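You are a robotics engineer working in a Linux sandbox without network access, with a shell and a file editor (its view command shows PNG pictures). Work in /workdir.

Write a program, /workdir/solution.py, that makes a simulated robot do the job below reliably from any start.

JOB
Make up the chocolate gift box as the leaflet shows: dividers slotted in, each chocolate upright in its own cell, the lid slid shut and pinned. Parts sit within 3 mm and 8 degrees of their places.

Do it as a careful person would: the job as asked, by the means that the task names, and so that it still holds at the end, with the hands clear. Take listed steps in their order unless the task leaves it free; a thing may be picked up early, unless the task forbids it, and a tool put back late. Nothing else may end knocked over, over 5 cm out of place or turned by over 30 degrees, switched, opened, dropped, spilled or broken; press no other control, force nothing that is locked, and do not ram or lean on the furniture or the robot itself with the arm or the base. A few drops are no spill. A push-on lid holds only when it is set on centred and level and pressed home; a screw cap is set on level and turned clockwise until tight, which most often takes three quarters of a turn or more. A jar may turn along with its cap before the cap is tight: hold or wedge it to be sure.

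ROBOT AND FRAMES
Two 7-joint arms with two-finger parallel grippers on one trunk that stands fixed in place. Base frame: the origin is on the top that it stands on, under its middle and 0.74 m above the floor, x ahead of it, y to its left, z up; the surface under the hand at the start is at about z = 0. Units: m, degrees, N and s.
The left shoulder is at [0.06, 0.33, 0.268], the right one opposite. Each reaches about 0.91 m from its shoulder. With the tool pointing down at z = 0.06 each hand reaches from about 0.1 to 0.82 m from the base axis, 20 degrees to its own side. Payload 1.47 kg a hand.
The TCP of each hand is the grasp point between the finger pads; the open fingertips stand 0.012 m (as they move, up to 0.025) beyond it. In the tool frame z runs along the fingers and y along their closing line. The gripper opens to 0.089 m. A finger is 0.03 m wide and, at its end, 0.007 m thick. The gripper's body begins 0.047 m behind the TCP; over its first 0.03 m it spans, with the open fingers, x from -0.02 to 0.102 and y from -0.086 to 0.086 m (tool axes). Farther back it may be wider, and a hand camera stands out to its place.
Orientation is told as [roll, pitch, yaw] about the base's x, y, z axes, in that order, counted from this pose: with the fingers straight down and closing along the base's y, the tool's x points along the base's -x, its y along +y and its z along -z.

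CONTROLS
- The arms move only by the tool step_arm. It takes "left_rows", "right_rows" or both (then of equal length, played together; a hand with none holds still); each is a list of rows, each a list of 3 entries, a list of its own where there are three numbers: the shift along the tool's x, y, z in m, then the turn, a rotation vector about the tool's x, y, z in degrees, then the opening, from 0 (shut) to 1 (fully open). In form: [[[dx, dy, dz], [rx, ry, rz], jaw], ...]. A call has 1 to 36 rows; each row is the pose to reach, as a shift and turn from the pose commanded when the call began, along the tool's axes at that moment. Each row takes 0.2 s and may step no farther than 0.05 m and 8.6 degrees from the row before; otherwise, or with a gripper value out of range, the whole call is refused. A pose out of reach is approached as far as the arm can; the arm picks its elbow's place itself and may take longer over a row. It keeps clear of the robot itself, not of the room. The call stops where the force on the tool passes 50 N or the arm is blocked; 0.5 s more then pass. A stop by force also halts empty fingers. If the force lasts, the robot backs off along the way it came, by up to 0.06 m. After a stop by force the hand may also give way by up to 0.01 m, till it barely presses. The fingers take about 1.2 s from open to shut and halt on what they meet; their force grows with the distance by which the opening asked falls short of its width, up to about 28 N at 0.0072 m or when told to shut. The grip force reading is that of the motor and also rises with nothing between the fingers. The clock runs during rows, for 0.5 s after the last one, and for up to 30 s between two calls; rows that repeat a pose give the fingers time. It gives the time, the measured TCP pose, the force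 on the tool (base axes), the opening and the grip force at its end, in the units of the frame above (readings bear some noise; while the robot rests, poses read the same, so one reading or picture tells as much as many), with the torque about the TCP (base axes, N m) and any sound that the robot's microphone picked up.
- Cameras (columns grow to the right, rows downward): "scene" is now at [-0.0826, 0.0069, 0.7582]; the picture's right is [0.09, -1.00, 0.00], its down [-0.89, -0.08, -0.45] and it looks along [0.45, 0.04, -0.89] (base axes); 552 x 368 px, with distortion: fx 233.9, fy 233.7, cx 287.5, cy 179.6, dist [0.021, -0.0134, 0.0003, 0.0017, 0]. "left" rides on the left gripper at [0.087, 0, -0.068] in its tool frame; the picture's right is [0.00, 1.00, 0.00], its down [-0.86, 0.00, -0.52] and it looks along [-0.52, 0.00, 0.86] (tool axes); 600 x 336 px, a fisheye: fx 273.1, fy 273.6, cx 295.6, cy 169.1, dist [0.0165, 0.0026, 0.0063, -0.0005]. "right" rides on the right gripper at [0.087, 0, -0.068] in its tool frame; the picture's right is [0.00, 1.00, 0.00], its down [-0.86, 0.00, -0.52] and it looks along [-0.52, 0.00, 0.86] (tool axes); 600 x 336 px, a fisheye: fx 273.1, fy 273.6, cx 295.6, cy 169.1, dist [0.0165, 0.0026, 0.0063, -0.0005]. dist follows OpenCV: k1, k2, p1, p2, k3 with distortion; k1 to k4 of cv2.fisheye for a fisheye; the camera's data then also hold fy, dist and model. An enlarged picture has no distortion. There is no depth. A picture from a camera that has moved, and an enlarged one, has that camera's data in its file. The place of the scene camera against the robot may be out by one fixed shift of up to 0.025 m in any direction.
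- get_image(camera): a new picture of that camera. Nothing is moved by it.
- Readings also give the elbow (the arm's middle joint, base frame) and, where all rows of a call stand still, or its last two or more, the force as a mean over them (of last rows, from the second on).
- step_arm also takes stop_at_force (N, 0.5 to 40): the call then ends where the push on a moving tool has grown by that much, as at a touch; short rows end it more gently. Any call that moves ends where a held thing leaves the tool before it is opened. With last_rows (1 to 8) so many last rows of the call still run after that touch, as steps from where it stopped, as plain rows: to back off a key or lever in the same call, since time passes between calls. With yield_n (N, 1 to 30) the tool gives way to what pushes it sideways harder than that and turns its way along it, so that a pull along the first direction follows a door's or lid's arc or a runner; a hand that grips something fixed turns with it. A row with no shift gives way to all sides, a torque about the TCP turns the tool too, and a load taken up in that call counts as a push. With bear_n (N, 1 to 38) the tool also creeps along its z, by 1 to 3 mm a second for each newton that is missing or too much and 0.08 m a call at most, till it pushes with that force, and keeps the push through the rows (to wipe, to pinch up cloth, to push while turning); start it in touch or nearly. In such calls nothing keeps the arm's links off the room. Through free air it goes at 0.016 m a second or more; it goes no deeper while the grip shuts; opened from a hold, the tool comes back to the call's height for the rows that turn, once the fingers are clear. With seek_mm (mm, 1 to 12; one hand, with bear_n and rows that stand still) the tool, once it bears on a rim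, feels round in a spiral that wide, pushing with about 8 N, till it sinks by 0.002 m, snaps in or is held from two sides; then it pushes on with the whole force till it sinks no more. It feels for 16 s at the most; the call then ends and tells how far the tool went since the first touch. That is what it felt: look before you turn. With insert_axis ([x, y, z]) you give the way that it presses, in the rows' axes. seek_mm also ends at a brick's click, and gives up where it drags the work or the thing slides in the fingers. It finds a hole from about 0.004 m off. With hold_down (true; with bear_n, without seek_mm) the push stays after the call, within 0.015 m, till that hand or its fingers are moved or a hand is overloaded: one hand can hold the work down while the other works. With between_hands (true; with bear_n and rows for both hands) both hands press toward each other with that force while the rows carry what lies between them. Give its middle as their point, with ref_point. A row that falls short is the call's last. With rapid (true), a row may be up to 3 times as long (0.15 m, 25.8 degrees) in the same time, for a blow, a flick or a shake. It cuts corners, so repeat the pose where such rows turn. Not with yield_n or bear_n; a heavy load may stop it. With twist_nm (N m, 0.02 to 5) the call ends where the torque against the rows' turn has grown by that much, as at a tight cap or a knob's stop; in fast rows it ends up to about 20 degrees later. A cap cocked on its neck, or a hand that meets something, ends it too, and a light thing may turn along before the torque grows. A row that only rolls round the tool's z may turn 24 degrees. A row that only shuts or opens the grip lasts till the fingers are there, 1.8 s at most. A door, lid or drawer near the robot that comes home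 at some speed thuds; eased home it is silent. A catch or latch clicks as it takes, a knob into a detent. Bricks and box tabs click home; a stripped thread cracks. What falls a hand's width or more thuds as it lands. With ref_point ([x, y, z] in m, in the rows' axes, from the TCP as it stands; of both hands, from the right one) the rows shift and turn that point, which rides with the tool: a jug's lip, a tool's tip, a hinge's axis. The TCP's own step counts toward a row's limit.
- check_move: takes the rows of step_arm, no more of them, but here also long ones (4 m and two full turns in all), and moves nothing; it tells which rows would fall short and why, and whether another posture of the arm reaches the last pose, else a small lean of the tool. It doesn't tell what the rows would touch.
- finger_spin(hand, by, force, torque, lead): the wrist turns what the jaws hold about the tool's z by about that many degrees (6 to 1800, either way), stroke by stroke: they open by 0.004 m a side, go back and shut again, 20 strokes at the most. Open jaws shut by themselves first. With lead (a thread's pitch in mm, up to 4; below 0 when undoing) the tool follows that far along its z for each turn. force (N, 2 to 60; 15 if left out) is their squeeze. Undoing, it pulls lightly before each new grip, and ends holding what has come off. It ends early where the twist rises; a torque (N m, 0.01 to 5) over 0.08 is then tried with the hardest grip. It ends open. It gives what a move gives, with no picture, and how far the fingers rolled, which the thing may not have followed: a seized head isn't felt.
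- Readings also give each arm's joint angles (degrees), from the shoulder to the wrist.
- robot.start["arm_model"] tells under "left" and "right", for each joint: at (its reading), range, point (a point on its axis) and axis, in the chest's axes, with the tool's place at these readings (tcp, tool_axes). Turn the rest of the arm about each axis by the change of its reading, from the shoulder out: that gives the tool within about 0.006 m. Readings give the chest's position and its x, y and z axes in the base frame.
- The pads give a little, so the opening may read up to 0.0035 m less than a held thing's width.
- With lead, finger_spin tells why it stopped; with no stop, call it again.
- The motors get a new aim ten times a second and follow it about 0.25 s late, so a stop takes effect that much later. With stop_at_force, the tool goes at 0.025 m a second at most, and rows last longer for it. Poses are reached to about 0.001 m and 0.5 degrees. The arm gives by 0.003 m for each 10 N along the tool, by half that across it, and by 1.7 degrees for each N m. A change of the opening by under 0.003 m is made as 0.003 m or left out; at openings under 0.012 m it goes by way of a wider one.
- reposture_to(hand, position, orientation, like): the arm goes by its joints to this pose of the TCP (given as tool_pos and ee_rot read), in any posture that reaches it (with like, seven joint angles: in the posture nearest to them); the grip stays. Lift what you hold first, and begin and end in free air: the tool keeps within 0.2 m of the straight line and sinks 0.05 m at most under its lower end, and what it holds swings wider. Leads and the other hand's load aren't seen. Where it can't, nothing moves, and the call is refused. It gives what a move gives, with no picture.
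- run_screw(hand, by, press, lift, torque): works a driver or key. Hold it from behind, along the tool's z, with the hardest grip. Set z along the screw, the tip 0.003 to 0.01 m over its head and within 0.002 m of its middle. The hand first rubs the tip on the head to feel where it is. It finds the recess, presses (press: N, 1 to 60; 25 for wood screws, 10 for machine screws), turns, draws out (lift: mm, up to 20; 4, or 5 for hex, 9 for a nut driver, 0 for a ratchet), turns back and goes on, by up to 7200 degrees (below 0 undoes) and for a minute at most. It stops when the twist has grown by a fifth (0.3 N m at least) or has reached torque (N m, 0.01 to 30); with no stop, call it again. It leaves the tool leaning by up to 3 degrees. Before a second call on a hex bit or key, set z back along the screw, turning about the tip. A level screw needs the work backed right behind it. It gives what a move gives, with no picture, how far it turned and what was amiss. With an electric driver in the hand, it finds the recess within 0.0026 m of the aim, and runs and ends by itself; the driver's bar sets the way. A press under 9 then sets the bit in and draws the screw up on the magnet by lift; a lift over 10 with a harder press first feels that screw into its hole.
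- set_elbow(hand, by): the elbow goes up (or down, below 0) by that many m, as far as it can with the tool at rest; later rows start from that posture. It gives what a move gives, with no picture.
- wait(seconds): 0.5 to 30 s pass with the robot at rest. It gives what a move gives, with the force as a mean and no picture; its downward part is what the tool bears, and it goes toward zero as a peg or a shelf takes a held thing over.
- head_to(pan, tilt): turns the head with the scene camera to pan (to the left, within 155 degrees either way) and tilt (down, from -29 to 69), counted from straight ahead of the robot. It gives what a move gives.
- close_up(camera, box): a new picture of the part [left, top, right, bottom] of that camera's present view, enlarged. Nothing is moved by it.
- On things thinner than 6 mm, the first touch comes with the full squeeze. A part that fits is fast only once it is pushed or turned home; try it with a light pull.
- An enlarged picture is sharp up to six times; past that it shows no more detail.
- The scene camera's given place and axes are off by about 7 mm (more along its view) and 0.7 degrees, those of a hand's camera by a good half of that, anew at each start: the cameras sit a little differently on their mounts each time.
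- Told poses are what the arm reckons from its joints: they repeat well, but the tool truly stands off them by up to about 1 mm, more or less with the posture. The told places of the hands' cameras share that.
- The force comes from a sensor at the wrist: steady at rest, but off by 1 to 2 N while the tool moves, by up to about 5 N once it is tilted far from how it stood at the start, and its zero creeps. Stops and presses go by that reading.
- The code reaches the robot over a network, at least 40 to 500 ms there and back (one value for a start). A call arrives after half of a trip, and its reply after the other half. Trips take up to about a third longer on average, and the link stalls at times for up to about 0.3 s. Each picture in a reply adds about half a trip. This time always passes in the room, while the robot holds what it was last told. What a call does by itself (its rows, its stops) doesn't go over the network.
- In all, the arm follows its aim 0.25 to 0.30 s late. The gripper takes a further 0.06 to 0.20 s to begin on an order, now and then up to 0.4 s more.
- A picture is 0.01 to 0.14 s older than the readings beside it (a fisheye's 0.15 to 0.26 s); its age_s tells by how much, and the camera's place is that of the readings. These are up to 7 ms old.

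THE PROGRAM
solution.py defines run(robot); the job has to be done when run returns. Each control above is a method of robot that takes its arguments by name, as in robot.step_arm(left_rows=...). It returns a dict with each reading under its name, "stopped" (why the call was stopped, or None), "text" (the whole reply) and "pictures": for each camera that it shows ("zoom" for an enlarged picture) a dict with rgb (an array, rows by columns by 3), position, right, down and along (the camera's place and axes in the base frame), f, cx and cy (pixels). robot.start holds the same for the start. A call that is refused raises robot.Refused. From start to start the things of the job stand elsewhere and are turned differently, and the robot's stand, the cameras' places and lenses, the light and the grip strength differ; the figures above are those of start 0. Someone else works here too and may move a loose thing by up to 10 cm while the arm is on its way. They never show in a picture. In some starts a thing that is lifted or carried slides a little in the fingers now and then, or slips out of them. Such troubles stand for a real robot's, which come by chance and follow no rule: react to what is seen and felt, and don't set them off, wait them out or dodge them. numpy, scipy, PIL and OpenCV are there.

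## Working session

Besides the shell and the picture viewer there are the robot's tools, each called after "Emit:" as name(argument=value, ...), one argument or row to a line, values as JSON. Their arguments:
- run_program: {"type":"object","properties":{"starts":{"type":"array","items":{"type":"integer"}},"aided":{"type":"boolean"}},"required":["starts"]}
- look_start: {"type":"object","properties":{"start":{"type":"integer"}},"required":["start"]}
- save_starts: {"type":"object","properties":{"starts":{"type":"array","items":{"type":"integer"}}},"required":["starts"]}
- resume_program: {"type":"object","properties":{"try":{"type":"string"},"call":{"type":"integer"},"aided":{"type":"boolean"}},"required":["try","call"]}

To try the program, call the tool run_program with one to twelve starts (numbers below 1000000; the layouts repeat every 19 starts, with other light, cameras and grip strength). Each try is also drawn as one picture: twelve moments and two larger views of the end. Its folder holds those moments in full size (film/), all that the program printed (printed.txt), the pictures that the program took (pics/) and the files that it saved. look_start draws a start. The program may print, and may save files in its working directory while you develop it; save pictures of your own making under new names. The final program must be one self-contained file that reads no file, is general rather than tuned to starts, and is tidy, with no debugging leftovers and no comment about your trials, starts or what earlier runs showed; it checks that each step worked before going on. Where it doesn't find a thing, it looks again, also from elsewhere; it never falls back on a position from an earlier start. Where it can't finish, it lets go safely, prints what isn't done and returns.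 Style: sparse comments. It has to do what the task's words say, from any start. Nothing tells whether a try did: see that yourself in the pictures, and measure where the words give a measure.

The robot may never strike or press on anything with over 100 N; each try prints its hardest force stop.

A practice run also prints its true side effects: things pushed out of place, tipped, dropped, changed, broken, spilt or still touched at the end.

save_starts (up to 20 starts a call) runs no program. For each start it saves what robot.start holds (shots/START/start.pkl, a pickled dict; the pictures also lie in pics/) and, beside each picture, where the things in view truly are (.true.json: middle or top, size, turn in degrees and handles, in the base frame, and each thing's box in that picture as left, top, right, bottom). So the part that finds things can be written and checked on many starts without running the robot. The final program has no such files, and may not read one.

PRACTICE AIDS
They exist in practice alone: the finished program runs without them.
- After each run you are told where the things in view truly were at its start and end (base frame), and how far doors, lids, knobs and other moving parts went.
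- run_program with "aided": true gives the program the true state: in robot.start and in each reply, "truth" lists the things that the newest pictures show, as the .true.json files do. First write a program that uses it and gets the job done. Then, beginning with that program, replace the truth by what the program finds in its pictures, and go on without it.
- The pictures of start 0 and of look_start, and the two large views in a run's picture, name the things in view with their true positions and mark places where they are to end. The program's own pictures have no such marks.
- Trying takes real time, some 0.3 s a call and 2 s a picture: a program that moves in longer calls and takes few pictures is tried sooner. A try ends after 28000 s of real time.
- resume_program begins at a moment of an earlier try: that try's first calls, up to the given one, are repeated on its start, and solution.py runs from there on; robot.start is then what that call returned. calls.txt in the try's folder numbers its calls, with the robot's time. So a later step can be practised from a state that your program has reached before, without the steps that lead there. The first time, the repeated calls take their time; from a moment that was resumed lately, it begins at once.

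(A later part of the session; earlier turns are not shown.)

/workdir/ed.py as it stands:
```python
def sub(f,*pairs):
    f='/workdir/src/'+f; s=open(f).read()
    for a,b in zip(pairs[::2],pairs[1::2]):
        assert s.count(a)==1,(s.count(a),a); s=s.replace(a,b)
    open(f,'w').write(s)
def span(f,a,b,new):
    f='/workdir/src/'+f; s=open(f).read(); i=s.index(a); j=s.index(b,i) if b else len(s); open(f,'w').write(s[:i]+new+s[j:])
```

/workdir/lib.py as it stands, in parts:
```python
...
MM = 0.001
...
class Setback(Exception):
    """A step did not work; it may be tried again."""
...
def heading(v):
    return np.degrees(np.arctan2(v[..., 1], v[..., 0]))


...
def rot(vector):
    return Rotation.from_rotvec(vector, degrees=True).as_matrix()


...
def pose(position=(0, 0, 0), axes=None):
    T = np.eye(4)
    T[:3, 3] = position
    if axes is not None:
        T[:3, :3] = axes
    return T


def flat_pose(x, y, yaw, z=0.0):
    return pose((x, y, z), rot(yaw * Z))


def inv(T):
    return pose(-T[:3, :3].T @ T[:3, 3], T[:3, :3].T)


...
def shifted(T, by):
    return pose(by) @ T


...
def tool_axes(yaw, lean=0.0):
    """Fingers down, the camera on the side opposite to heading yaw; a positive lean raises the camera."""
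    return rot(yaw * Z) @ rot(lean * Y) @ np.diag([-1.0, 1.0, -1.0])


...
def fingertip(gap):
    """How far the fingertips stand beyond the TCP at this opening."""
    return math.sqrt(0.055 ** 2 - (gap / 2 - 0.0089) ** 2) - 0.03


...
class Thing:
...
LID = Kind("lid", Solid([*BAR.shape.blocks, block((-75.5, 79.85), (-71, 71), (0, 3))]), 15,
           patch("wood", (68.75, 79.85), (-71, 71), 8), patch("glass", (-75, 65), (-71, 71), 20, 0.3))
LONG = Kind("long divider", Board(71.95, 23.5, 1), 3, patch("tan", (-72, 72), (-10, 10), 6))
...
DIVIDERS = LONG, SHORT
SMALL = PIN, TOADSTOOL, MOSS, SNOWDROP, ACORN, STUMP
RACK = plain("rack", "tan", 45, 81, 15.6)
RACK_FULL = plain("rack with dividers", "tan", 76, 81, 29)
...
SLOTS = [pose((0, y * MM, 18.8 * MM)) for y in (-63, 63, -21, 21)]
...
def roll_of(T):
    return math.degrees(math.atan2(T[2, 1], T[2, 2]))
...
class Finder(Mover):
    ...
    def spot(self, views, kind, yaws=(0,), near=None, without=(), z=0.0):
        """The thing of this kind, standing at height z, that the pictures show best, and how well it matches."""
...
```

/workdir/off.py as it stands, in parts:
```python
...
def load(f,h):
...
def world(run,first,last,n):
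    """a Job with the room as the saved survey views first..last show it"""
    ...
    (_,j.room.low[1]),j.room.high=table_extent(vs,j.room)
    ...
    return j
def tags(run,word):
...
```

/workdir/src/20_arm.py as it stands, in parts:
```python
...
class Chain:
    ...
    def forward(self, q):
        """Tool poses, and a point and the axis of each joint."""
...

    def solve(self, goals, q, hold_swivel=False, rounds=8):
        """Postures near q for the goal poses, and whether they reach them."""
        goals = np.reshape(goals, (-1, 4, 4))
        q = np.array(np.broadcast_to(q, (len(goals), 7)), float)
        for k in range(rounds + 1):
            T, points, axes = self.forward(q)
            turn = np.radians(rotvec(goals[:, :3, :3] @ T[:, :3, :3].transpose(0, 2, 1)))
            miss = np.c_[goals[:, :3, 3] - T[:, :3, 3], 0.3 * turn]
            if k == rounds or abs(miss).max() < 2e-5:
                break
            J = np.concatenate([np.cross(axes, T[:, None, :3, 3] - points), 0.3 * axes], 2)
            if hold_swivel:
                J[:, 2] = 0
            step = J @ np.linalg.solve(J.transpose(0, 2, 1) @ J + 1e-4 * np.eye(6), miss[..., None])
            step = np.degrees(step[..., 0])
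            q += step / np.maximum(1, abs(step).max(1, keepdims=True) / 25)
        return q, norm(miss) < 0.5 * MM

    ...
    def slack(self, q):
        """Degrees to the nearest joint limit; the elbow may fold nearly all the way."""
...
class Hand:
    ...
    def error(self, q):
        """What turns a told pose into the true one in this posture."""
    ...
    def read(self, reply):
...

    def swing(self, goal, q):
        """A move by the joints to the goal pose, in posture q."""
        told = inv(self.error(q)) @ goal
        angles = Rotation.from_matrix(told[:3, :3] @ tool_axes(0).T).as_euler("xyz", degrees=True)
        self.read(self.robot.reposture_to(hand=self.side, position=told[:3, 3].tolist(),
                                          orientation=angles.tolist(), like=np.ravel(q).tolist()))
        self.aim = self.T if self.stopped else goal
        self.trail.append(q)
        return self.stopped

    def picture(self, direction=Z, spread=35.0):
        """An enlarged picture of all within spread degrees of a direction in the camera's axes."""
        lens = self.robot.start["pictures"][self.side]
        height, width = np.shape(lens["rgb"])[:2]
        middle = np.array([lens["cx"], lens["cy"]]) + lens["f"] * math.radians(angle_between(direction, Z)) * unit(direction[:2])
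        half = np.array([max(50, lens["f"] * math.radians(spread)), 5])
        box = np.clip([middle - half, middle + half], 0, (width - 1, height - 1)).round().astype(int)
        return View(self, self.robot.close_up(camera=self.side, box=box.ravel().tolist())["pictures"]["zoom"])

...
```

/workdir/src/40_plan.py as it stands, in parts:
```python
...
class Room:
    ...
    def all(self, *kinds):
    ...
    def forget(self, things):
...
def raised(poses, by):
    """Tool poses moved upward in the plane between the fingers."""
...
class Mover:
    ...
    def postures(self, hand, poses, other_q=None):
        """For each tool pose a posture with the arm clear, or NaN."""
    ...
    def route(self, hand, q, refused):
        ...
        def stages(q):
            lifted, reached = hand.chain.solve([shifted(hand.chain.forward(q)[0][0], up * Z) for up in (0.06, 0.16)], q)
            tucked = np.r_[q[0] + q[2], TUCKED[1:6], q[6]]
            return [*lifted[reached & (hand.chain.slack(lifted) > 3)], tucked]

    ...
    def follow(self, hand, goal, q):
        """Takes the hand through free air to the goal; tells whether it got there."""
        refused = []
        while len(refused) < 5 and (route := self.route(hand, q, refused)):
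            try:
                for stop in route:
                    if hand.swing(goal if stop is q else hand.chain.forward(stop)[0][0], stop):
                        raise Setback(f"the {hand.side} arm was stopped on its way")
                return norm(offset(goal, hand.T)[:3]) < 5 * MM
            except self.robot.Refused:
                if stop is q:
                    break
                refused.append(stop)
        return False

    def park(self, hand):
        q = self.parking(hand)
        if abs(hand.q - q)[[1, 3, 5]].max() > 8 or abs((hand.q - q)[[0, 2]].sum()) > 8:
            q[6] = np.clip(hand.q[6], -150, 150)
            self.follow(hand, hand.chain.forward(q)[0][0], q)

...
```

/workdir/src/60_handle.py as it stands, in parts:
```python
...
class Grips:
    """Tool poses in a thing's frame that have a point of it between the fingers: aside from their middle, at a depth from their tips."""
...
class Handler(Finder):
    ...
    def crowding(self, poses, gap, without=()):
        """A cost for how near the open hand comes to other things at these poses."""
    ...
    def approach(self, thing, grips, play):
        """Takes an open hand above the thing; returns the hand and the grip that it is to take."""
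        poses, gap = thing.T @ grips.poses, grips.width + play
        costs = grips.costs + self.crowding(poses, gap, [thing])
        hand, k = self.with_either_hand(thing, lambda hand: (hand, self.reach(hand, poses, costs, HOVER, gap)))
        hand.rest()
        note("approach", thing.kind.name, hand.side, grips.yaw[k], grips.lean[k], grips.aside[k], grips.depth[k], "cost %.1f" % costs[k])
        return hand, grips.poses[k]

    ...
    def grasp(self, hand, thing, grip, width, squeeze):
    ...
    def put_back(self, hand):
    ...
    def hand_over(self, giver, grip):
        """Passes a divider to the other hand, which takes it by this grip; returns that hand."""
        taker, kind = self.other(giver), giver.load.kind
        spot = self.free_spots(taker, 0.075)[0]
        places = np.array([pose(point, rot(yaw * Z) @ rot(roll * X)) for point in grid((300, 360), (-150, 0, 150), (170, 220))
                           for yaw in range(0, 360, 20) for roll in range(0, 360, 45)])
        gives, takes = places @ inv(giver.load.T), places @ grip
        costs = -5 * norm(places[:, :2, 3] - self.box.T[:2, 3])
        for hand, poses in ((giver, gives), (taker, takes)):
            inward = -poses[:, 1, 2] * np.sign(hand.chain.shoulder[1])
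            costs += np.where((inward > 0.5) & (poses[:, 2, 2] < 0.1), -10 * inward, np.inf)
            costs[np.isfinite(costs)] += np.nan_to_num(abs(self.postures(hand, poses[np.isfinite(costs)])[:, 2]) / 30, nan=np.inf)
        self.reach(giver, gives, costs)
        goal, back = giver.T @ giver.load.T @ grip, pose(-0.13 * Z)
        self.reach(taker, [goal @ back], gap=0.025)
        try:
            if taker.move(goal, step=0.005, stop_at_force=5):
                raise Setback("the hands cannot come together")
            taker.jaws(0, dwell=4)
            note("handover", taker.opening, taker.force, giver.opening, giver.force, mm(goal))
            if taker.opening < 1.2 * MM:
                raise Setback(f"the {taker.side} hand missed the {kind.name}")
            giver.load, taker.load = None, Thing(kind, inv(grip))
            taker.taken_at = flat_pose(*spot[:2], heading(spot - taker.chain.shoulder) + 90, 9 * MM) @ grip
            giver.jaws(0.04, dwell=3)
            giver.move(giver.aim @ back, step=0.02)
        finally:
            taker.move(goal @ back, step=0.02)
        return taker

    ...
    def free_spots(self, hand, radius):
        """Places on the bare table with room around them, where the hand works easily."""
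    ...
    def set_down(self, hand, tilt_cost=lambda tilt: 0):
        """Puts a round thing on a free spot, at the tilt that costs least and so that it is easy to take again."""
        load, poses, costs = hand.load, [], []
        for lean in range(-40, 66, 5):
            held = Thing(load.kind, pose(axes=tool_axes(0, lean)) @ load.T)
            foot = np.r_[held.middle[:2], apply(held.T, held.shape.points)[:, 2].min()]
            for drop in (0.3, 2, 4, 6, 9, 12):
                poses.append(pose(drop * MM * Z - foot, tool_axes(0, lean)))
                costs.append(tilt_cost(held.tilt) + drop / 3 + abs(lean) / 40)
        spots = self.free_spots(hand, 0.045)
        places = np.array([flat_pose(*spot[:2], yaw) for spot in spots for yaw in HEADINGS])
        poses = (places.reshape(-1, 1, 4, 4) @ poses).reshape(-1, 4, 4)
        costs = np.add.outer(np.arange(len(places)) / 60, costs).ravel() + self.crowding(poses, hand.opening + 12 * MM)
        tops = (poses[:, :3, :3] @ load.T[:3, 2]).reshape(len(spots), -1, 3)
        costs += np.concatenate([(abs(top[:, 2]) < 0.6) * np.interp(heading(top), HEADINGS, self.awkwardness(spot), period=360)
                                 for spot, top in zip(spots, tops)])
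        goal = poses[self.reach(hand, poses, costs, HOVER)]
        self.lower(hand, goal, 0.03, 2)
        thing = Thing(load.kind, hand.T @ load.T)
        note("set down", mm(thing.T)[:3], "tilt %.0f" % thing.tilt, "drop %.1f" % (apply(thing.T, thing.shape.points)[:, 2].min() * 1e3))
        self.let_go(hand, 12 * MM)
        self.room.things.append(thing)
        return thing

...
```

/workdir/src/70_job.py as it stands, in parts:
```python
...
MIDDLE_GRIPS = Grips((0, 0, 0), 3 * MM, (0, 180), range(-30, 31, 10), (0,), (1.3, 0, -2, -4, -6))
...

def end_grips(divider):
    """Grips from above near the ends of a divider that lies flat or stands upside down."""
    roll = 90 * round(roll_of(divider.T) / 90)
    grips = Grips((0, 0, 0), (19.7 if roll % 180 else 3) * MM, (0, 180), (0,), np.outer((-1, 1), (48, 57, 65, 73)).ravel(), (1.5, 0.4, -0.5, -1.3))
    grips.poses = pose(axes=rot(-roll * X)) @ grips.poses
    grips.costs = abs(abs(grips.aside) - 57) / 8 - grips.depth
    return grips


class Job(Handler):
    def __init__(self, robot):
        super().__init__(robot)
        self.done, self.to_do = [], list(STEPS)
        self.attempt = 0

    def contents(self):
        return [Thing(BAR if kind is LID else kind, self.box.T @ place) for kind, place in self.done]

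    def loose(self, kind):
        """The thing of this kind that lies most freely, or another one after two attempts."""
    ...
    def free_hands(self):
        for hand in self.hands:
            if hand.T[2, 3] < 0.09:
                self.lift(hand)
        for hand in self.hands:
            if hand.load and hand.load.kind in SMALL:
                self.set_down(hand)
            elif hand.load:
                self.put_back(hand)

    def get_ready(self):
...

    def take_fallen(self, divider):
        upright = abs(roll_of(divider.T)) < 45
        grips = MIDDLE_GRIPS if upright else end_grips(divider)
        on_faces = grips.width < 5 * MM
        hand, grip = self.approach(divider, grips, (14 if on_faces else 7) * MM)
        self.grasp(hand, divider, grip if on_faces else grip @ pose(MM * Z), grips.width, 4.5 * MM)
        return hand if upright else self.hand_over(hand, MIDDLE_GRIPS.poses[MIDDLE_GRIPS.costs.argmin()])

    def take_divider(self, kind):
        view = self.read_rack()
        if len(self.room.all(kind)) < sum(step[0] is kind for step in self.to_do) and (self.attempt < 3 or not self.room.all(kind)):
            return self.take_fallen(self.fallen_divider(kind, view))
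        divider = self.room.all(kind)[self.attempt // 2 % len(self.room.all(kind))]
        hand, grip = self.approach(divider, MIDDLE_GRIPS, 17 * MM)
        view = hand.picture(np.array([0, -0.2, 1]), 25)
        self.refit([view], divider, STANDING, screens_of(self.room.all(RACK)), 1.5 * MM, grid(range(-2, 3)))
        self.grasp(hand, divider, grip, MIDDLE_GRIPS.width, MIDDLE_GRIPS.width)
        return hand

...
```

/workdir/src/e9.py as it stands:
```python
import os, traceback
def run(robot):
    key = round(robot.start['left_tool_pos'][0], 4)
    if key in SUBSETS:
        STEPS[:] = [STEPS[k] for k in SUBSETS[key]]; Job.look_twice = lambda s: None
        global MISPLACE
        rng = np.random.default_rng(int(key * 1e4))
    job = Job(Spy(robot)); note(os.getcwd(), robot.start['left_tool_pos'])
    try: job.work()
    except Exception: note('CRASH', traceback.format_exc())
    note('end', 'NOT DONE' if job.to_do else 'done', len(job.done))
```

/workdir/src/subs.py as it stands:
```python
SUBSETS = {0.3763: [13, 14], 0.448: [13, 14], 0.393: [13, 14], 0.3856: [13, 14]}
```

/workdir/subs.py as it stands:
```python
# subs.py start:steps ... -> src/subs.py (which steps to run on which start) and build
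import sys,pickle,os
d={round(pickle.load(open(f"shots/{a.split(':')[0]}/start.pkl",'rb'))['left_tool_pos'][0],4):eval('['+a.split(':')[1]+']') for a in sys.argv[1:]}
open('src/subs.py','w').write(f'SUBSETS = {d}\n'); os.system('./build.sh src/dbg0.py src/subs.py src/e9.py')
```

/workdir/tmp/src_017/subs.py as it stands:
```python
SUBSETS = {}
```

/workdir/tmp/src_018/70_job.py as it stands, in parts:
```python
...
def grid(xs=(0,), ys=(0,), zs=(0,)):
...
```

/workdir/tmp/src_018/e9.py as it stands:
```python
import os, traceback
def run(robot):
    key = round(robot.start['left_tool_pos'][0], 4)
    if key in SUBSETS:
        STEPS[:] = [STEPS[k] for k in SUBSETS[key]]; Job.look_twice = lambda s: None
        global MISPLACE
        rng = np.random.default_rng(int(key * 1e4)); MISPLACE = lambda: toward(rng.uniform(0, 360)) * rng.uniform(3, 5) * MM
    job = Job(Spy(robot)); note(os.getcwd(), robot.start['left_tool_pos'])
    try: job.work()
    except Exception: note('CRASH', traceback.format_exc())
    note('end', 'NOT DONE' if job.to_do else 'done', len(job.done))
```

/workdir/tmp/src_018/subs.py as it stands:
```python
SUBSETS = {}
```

```bash
cd /workdir; cat > tmp/e.py <<'E'
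from ed import *
span('20_arm.py',"    def swing(self","    def picture(self",'''    def swing(self, goal, q, splits=3):
        """A move by the joints to the goal pose, in posture q; a long one that is refused is made in halves."""
        told = inv(self.error(q)) @ goal
        angles = Rotation.from_matrix(told[:3, :3] @ tool_axes(0).T).as_euler("xyz", degrees=True)
        try:
            self.read(self.robot.reposture_to(hand=self.side, position=told[:3, 3].tolist(),
                                              orientation=angles.tolist(), like=q.tolist()))
        except self.robot.Refused:
            if not splits or abs(q - self.q).max() < 25:
                raise
            halfway = (self.q + q) / 2
            self.swing(self.chain.tool_at(halfway), halfway, splits - 1)
            self.swing(goal, q, splits - 1)
        self.aim = self.T if self.stopped else goal
        if self.stopped:
            raise Setback(f"the {self.side} arm was stopped on its way")

''')
sub('20_arm.py',"    def solve(self",'''    def tool_at(self, q):
        return self.forward(q)[0][0]

    def solve(self''')
sub('40_plan.py',"""                    if hand.swing(goal if stop is q else hand.chain.forward(stop)[0][0], stop):
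                        raise Setback(f"the {hand.side} arm was stopped on its way")
""","""                    hand.swing(goal if stop is q else hand.chain.tool_at(stop), stop)
                    hand.trail.append(stop)
""","shifted(hand.chain.forward(q)[0][0], up","shifted(hand.chain.tool_at(q), up","hand, hand.chain.forward(q)[0][0], q)","hand, hand.chain.tool_at(q), q)")
span('70_job.py',"    grips = Grips((0, 0, 0), (19.7 if","class Job",'''    grips = Grips((0, 0, 0), (19.7 if roll % 180 else 3) * MM, (0, 180), range(-36, 37, 12), (0, -15, 15), (1.5, 0.4, -0.5, -1.3))
    ends = grid((-72, -65, -57, 57, 65, 72))
    grips.poses = np.concatenate([pose(end, rot(-roll * X)) @ grips.poses for end in ends])
    out = abs(grips.poses[:, 0, 3]) / MM
    grips.costs = np.tile(abs(grips.lean) / 4 - grips.depth, len(ends)) + np.where(abs(out - 64) < 20, abs(out - 57) / 8, np.inf)
    return grips


''')
sub('60_handle.py','grips.yaw[k], grips.lean[k], grips.aside[k], grips.depth[k], "cost','*[v[k % len(v)] for v in (grips.yaw, grips.lean, grips.aside, grips.depth)], "cost')
E
python3 tmp/e.py; ./build.sh; cat > tmp/a.py <<'E'
from off import *
t=tags('023_start4','overview'); j=world('023_start4',t[4],t[7],4)
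j.room.forget(j.room.all(RACK_FULL))
rack=j.loose(RACK); j.room.things+=[Thing(LONG,rack.T@s) for s in SLOTS[1:]]
d=Thing(LONG,flat_pose(.1056,-.447,-113,.0015)@pose(axes=rot(90*X)))
j.room.forget(t for t in j.room.all(*SMALL) if t.T[1,3]<-.35)
g=end_grips(d); P=d.T@g.poses; c=g.costs+j.crowding(P,g.width+.007); ok=np.flatnonzero(np.isfinite(c)); print(len(ok))
q=j.postures(j.right,P[ok]); 
for k,qq in zip(ok,q):
    if np.isfinite(qq[0]) and j.right.chain.slack(j.right.chain.solve(raised(P[k],.05),qq)[0][0])>4: n=k%len(g.lean); print(round(c[k],1),g.lean[n],g.aside[n],g.depth[n],g.poses[k][0,3].round(3),qq.round())
E
python3 tmp/a.py | sort -n | head
```

```text
1992 solution.py
0
```

```bash
cd /workdir && cat > tmp/e.py <<'E'
from ed import *
span('70_job.py',"def end_grips","class Job",'''def off_middle(grips):
    """How far from a divider's middle the fingertips are in these grips."""
    return abs(grips[..., 0, 3] + fingertip(0) * grips[..., 0, 2])


def fallen_grips(divider):
    """Grips from above all along a divider: best in the middle if it stands upright, else near an end."""
    roll = 90 * round(roll_of(divider.T) / 90)
    width, depths = (19.7 * MM, (1.3, 0.4, -0.5, -1.3)) if roll % 180 else (3 * MM, (1.3, -2, -5))
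    grips, points = Grips((0, 0, 0), width, (0, 180), range(-40, 41, 10), (0, -15, 15), depths), grid(range(-72, 73, 8))
    grips.poses = np.concatenate([pose(point, rot(-roll * X)) @ grips.poses for point in points])
    out = off_middle(grips.poses) / MM
    grips.costs = np.tile(abs(grips.lean) / 4 - grips.depth, len(points))
    grips.costs += np.where(out > 44, abs(out - 56) / 8, 12) if roll else np.where(out < 4, 0, 12 + out / 20)
    return grips


''')
span('70_job.py',"    def take_fallen","    def take_divider",'''    def take_fallen(self, divider):
        grips = fallen_grips(divider)
        upright, flat = abs(roll_of(divider.T)) < 45, grips.width > 5 * MM
        hand, grip = self.approach(divider, grips, (7 if flat else 14) * MM)
        self.grasp(hand, divider, grip @ pose(flat * MM * Z), grips.width, 4.5 * MM)
        if upright and off_middle(grip) < 4 * MM:
            return hand
        if not upright and off_middle(grip) > 44 * MM:
            return self.hand_over(hand, MIDDLE_GRIPS.poses[MIDDLE_GRIPS.costs.argmin()])
        raise Setback(f"the {divider.kind.name} has to be taken anew where there is more room")

''')
sub('70_job.py',"""            if hand.load and hand.load.kind in SMALL:
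                self.set_down(hand)
            elif hand.load:
                self.put_back(hand)
""","""            if hand.load and hand.load.kind is LID:
                self.put_back(hand)
            elif hand.load:
                self.set_down(hand)
""")
sub('60_handle.py',"""        spot = self.free_spots(taker, 0.075)[0]
""","","""            taker.taken_at = flat_pose(*spot[:2], heading(spot - taker.chain.shoulder) + 90, 9 * MM) @ grip
""","",
"Puts a round thing on a free spot","Puts a thing on a free spot",
"+ drop / 3 + abs(lean) / 40)","+ drop / 3 + abs(lean) / 40 + 100 * abs(held.T[2, 0]) * (load.kind in DIVIDERS))",
"self.free_spots(hand, 0.045)","self.free_spots(hand, 0.08 if load.kind in DIVIDERS else 0.045)")
E
python3 tmp/e.py; ./build.sh; sed -i 's/end_grips/fallen_grips/' tmp/a.py; time python3 tmp/a.py | sort -n | head
```

```text
1999 solution.py
0
real	0m10.017s
user	0m9.846s
sys	0m0.292s
```

```bash
cd /workdir && python3 - <<'E'
from off import *
t=tags('023_start4','fallen_divider'); print(t[:4])
E
python3 vw.py tmp/m.png 2 500 023_start4 $(python3 -c "
from off import *
print(*tags('023_start4','fallen_divider')[:2])")
```

```text
[31, 32, 33, 34]
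```

View /workdir/tmp/m.png

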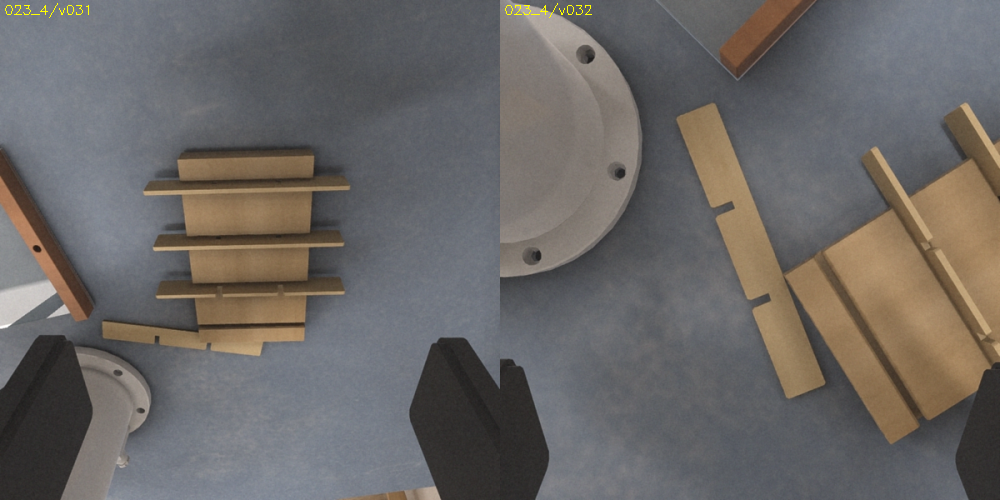

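```bash
cd /workdir; python3 subs.py; rm -rf tmp/src_026; cp -r src tmp/src_026; df -h . | tail -1
```

```text
2056 solution.py
/dev/vda        252G  7.6G   74G  10% /
```

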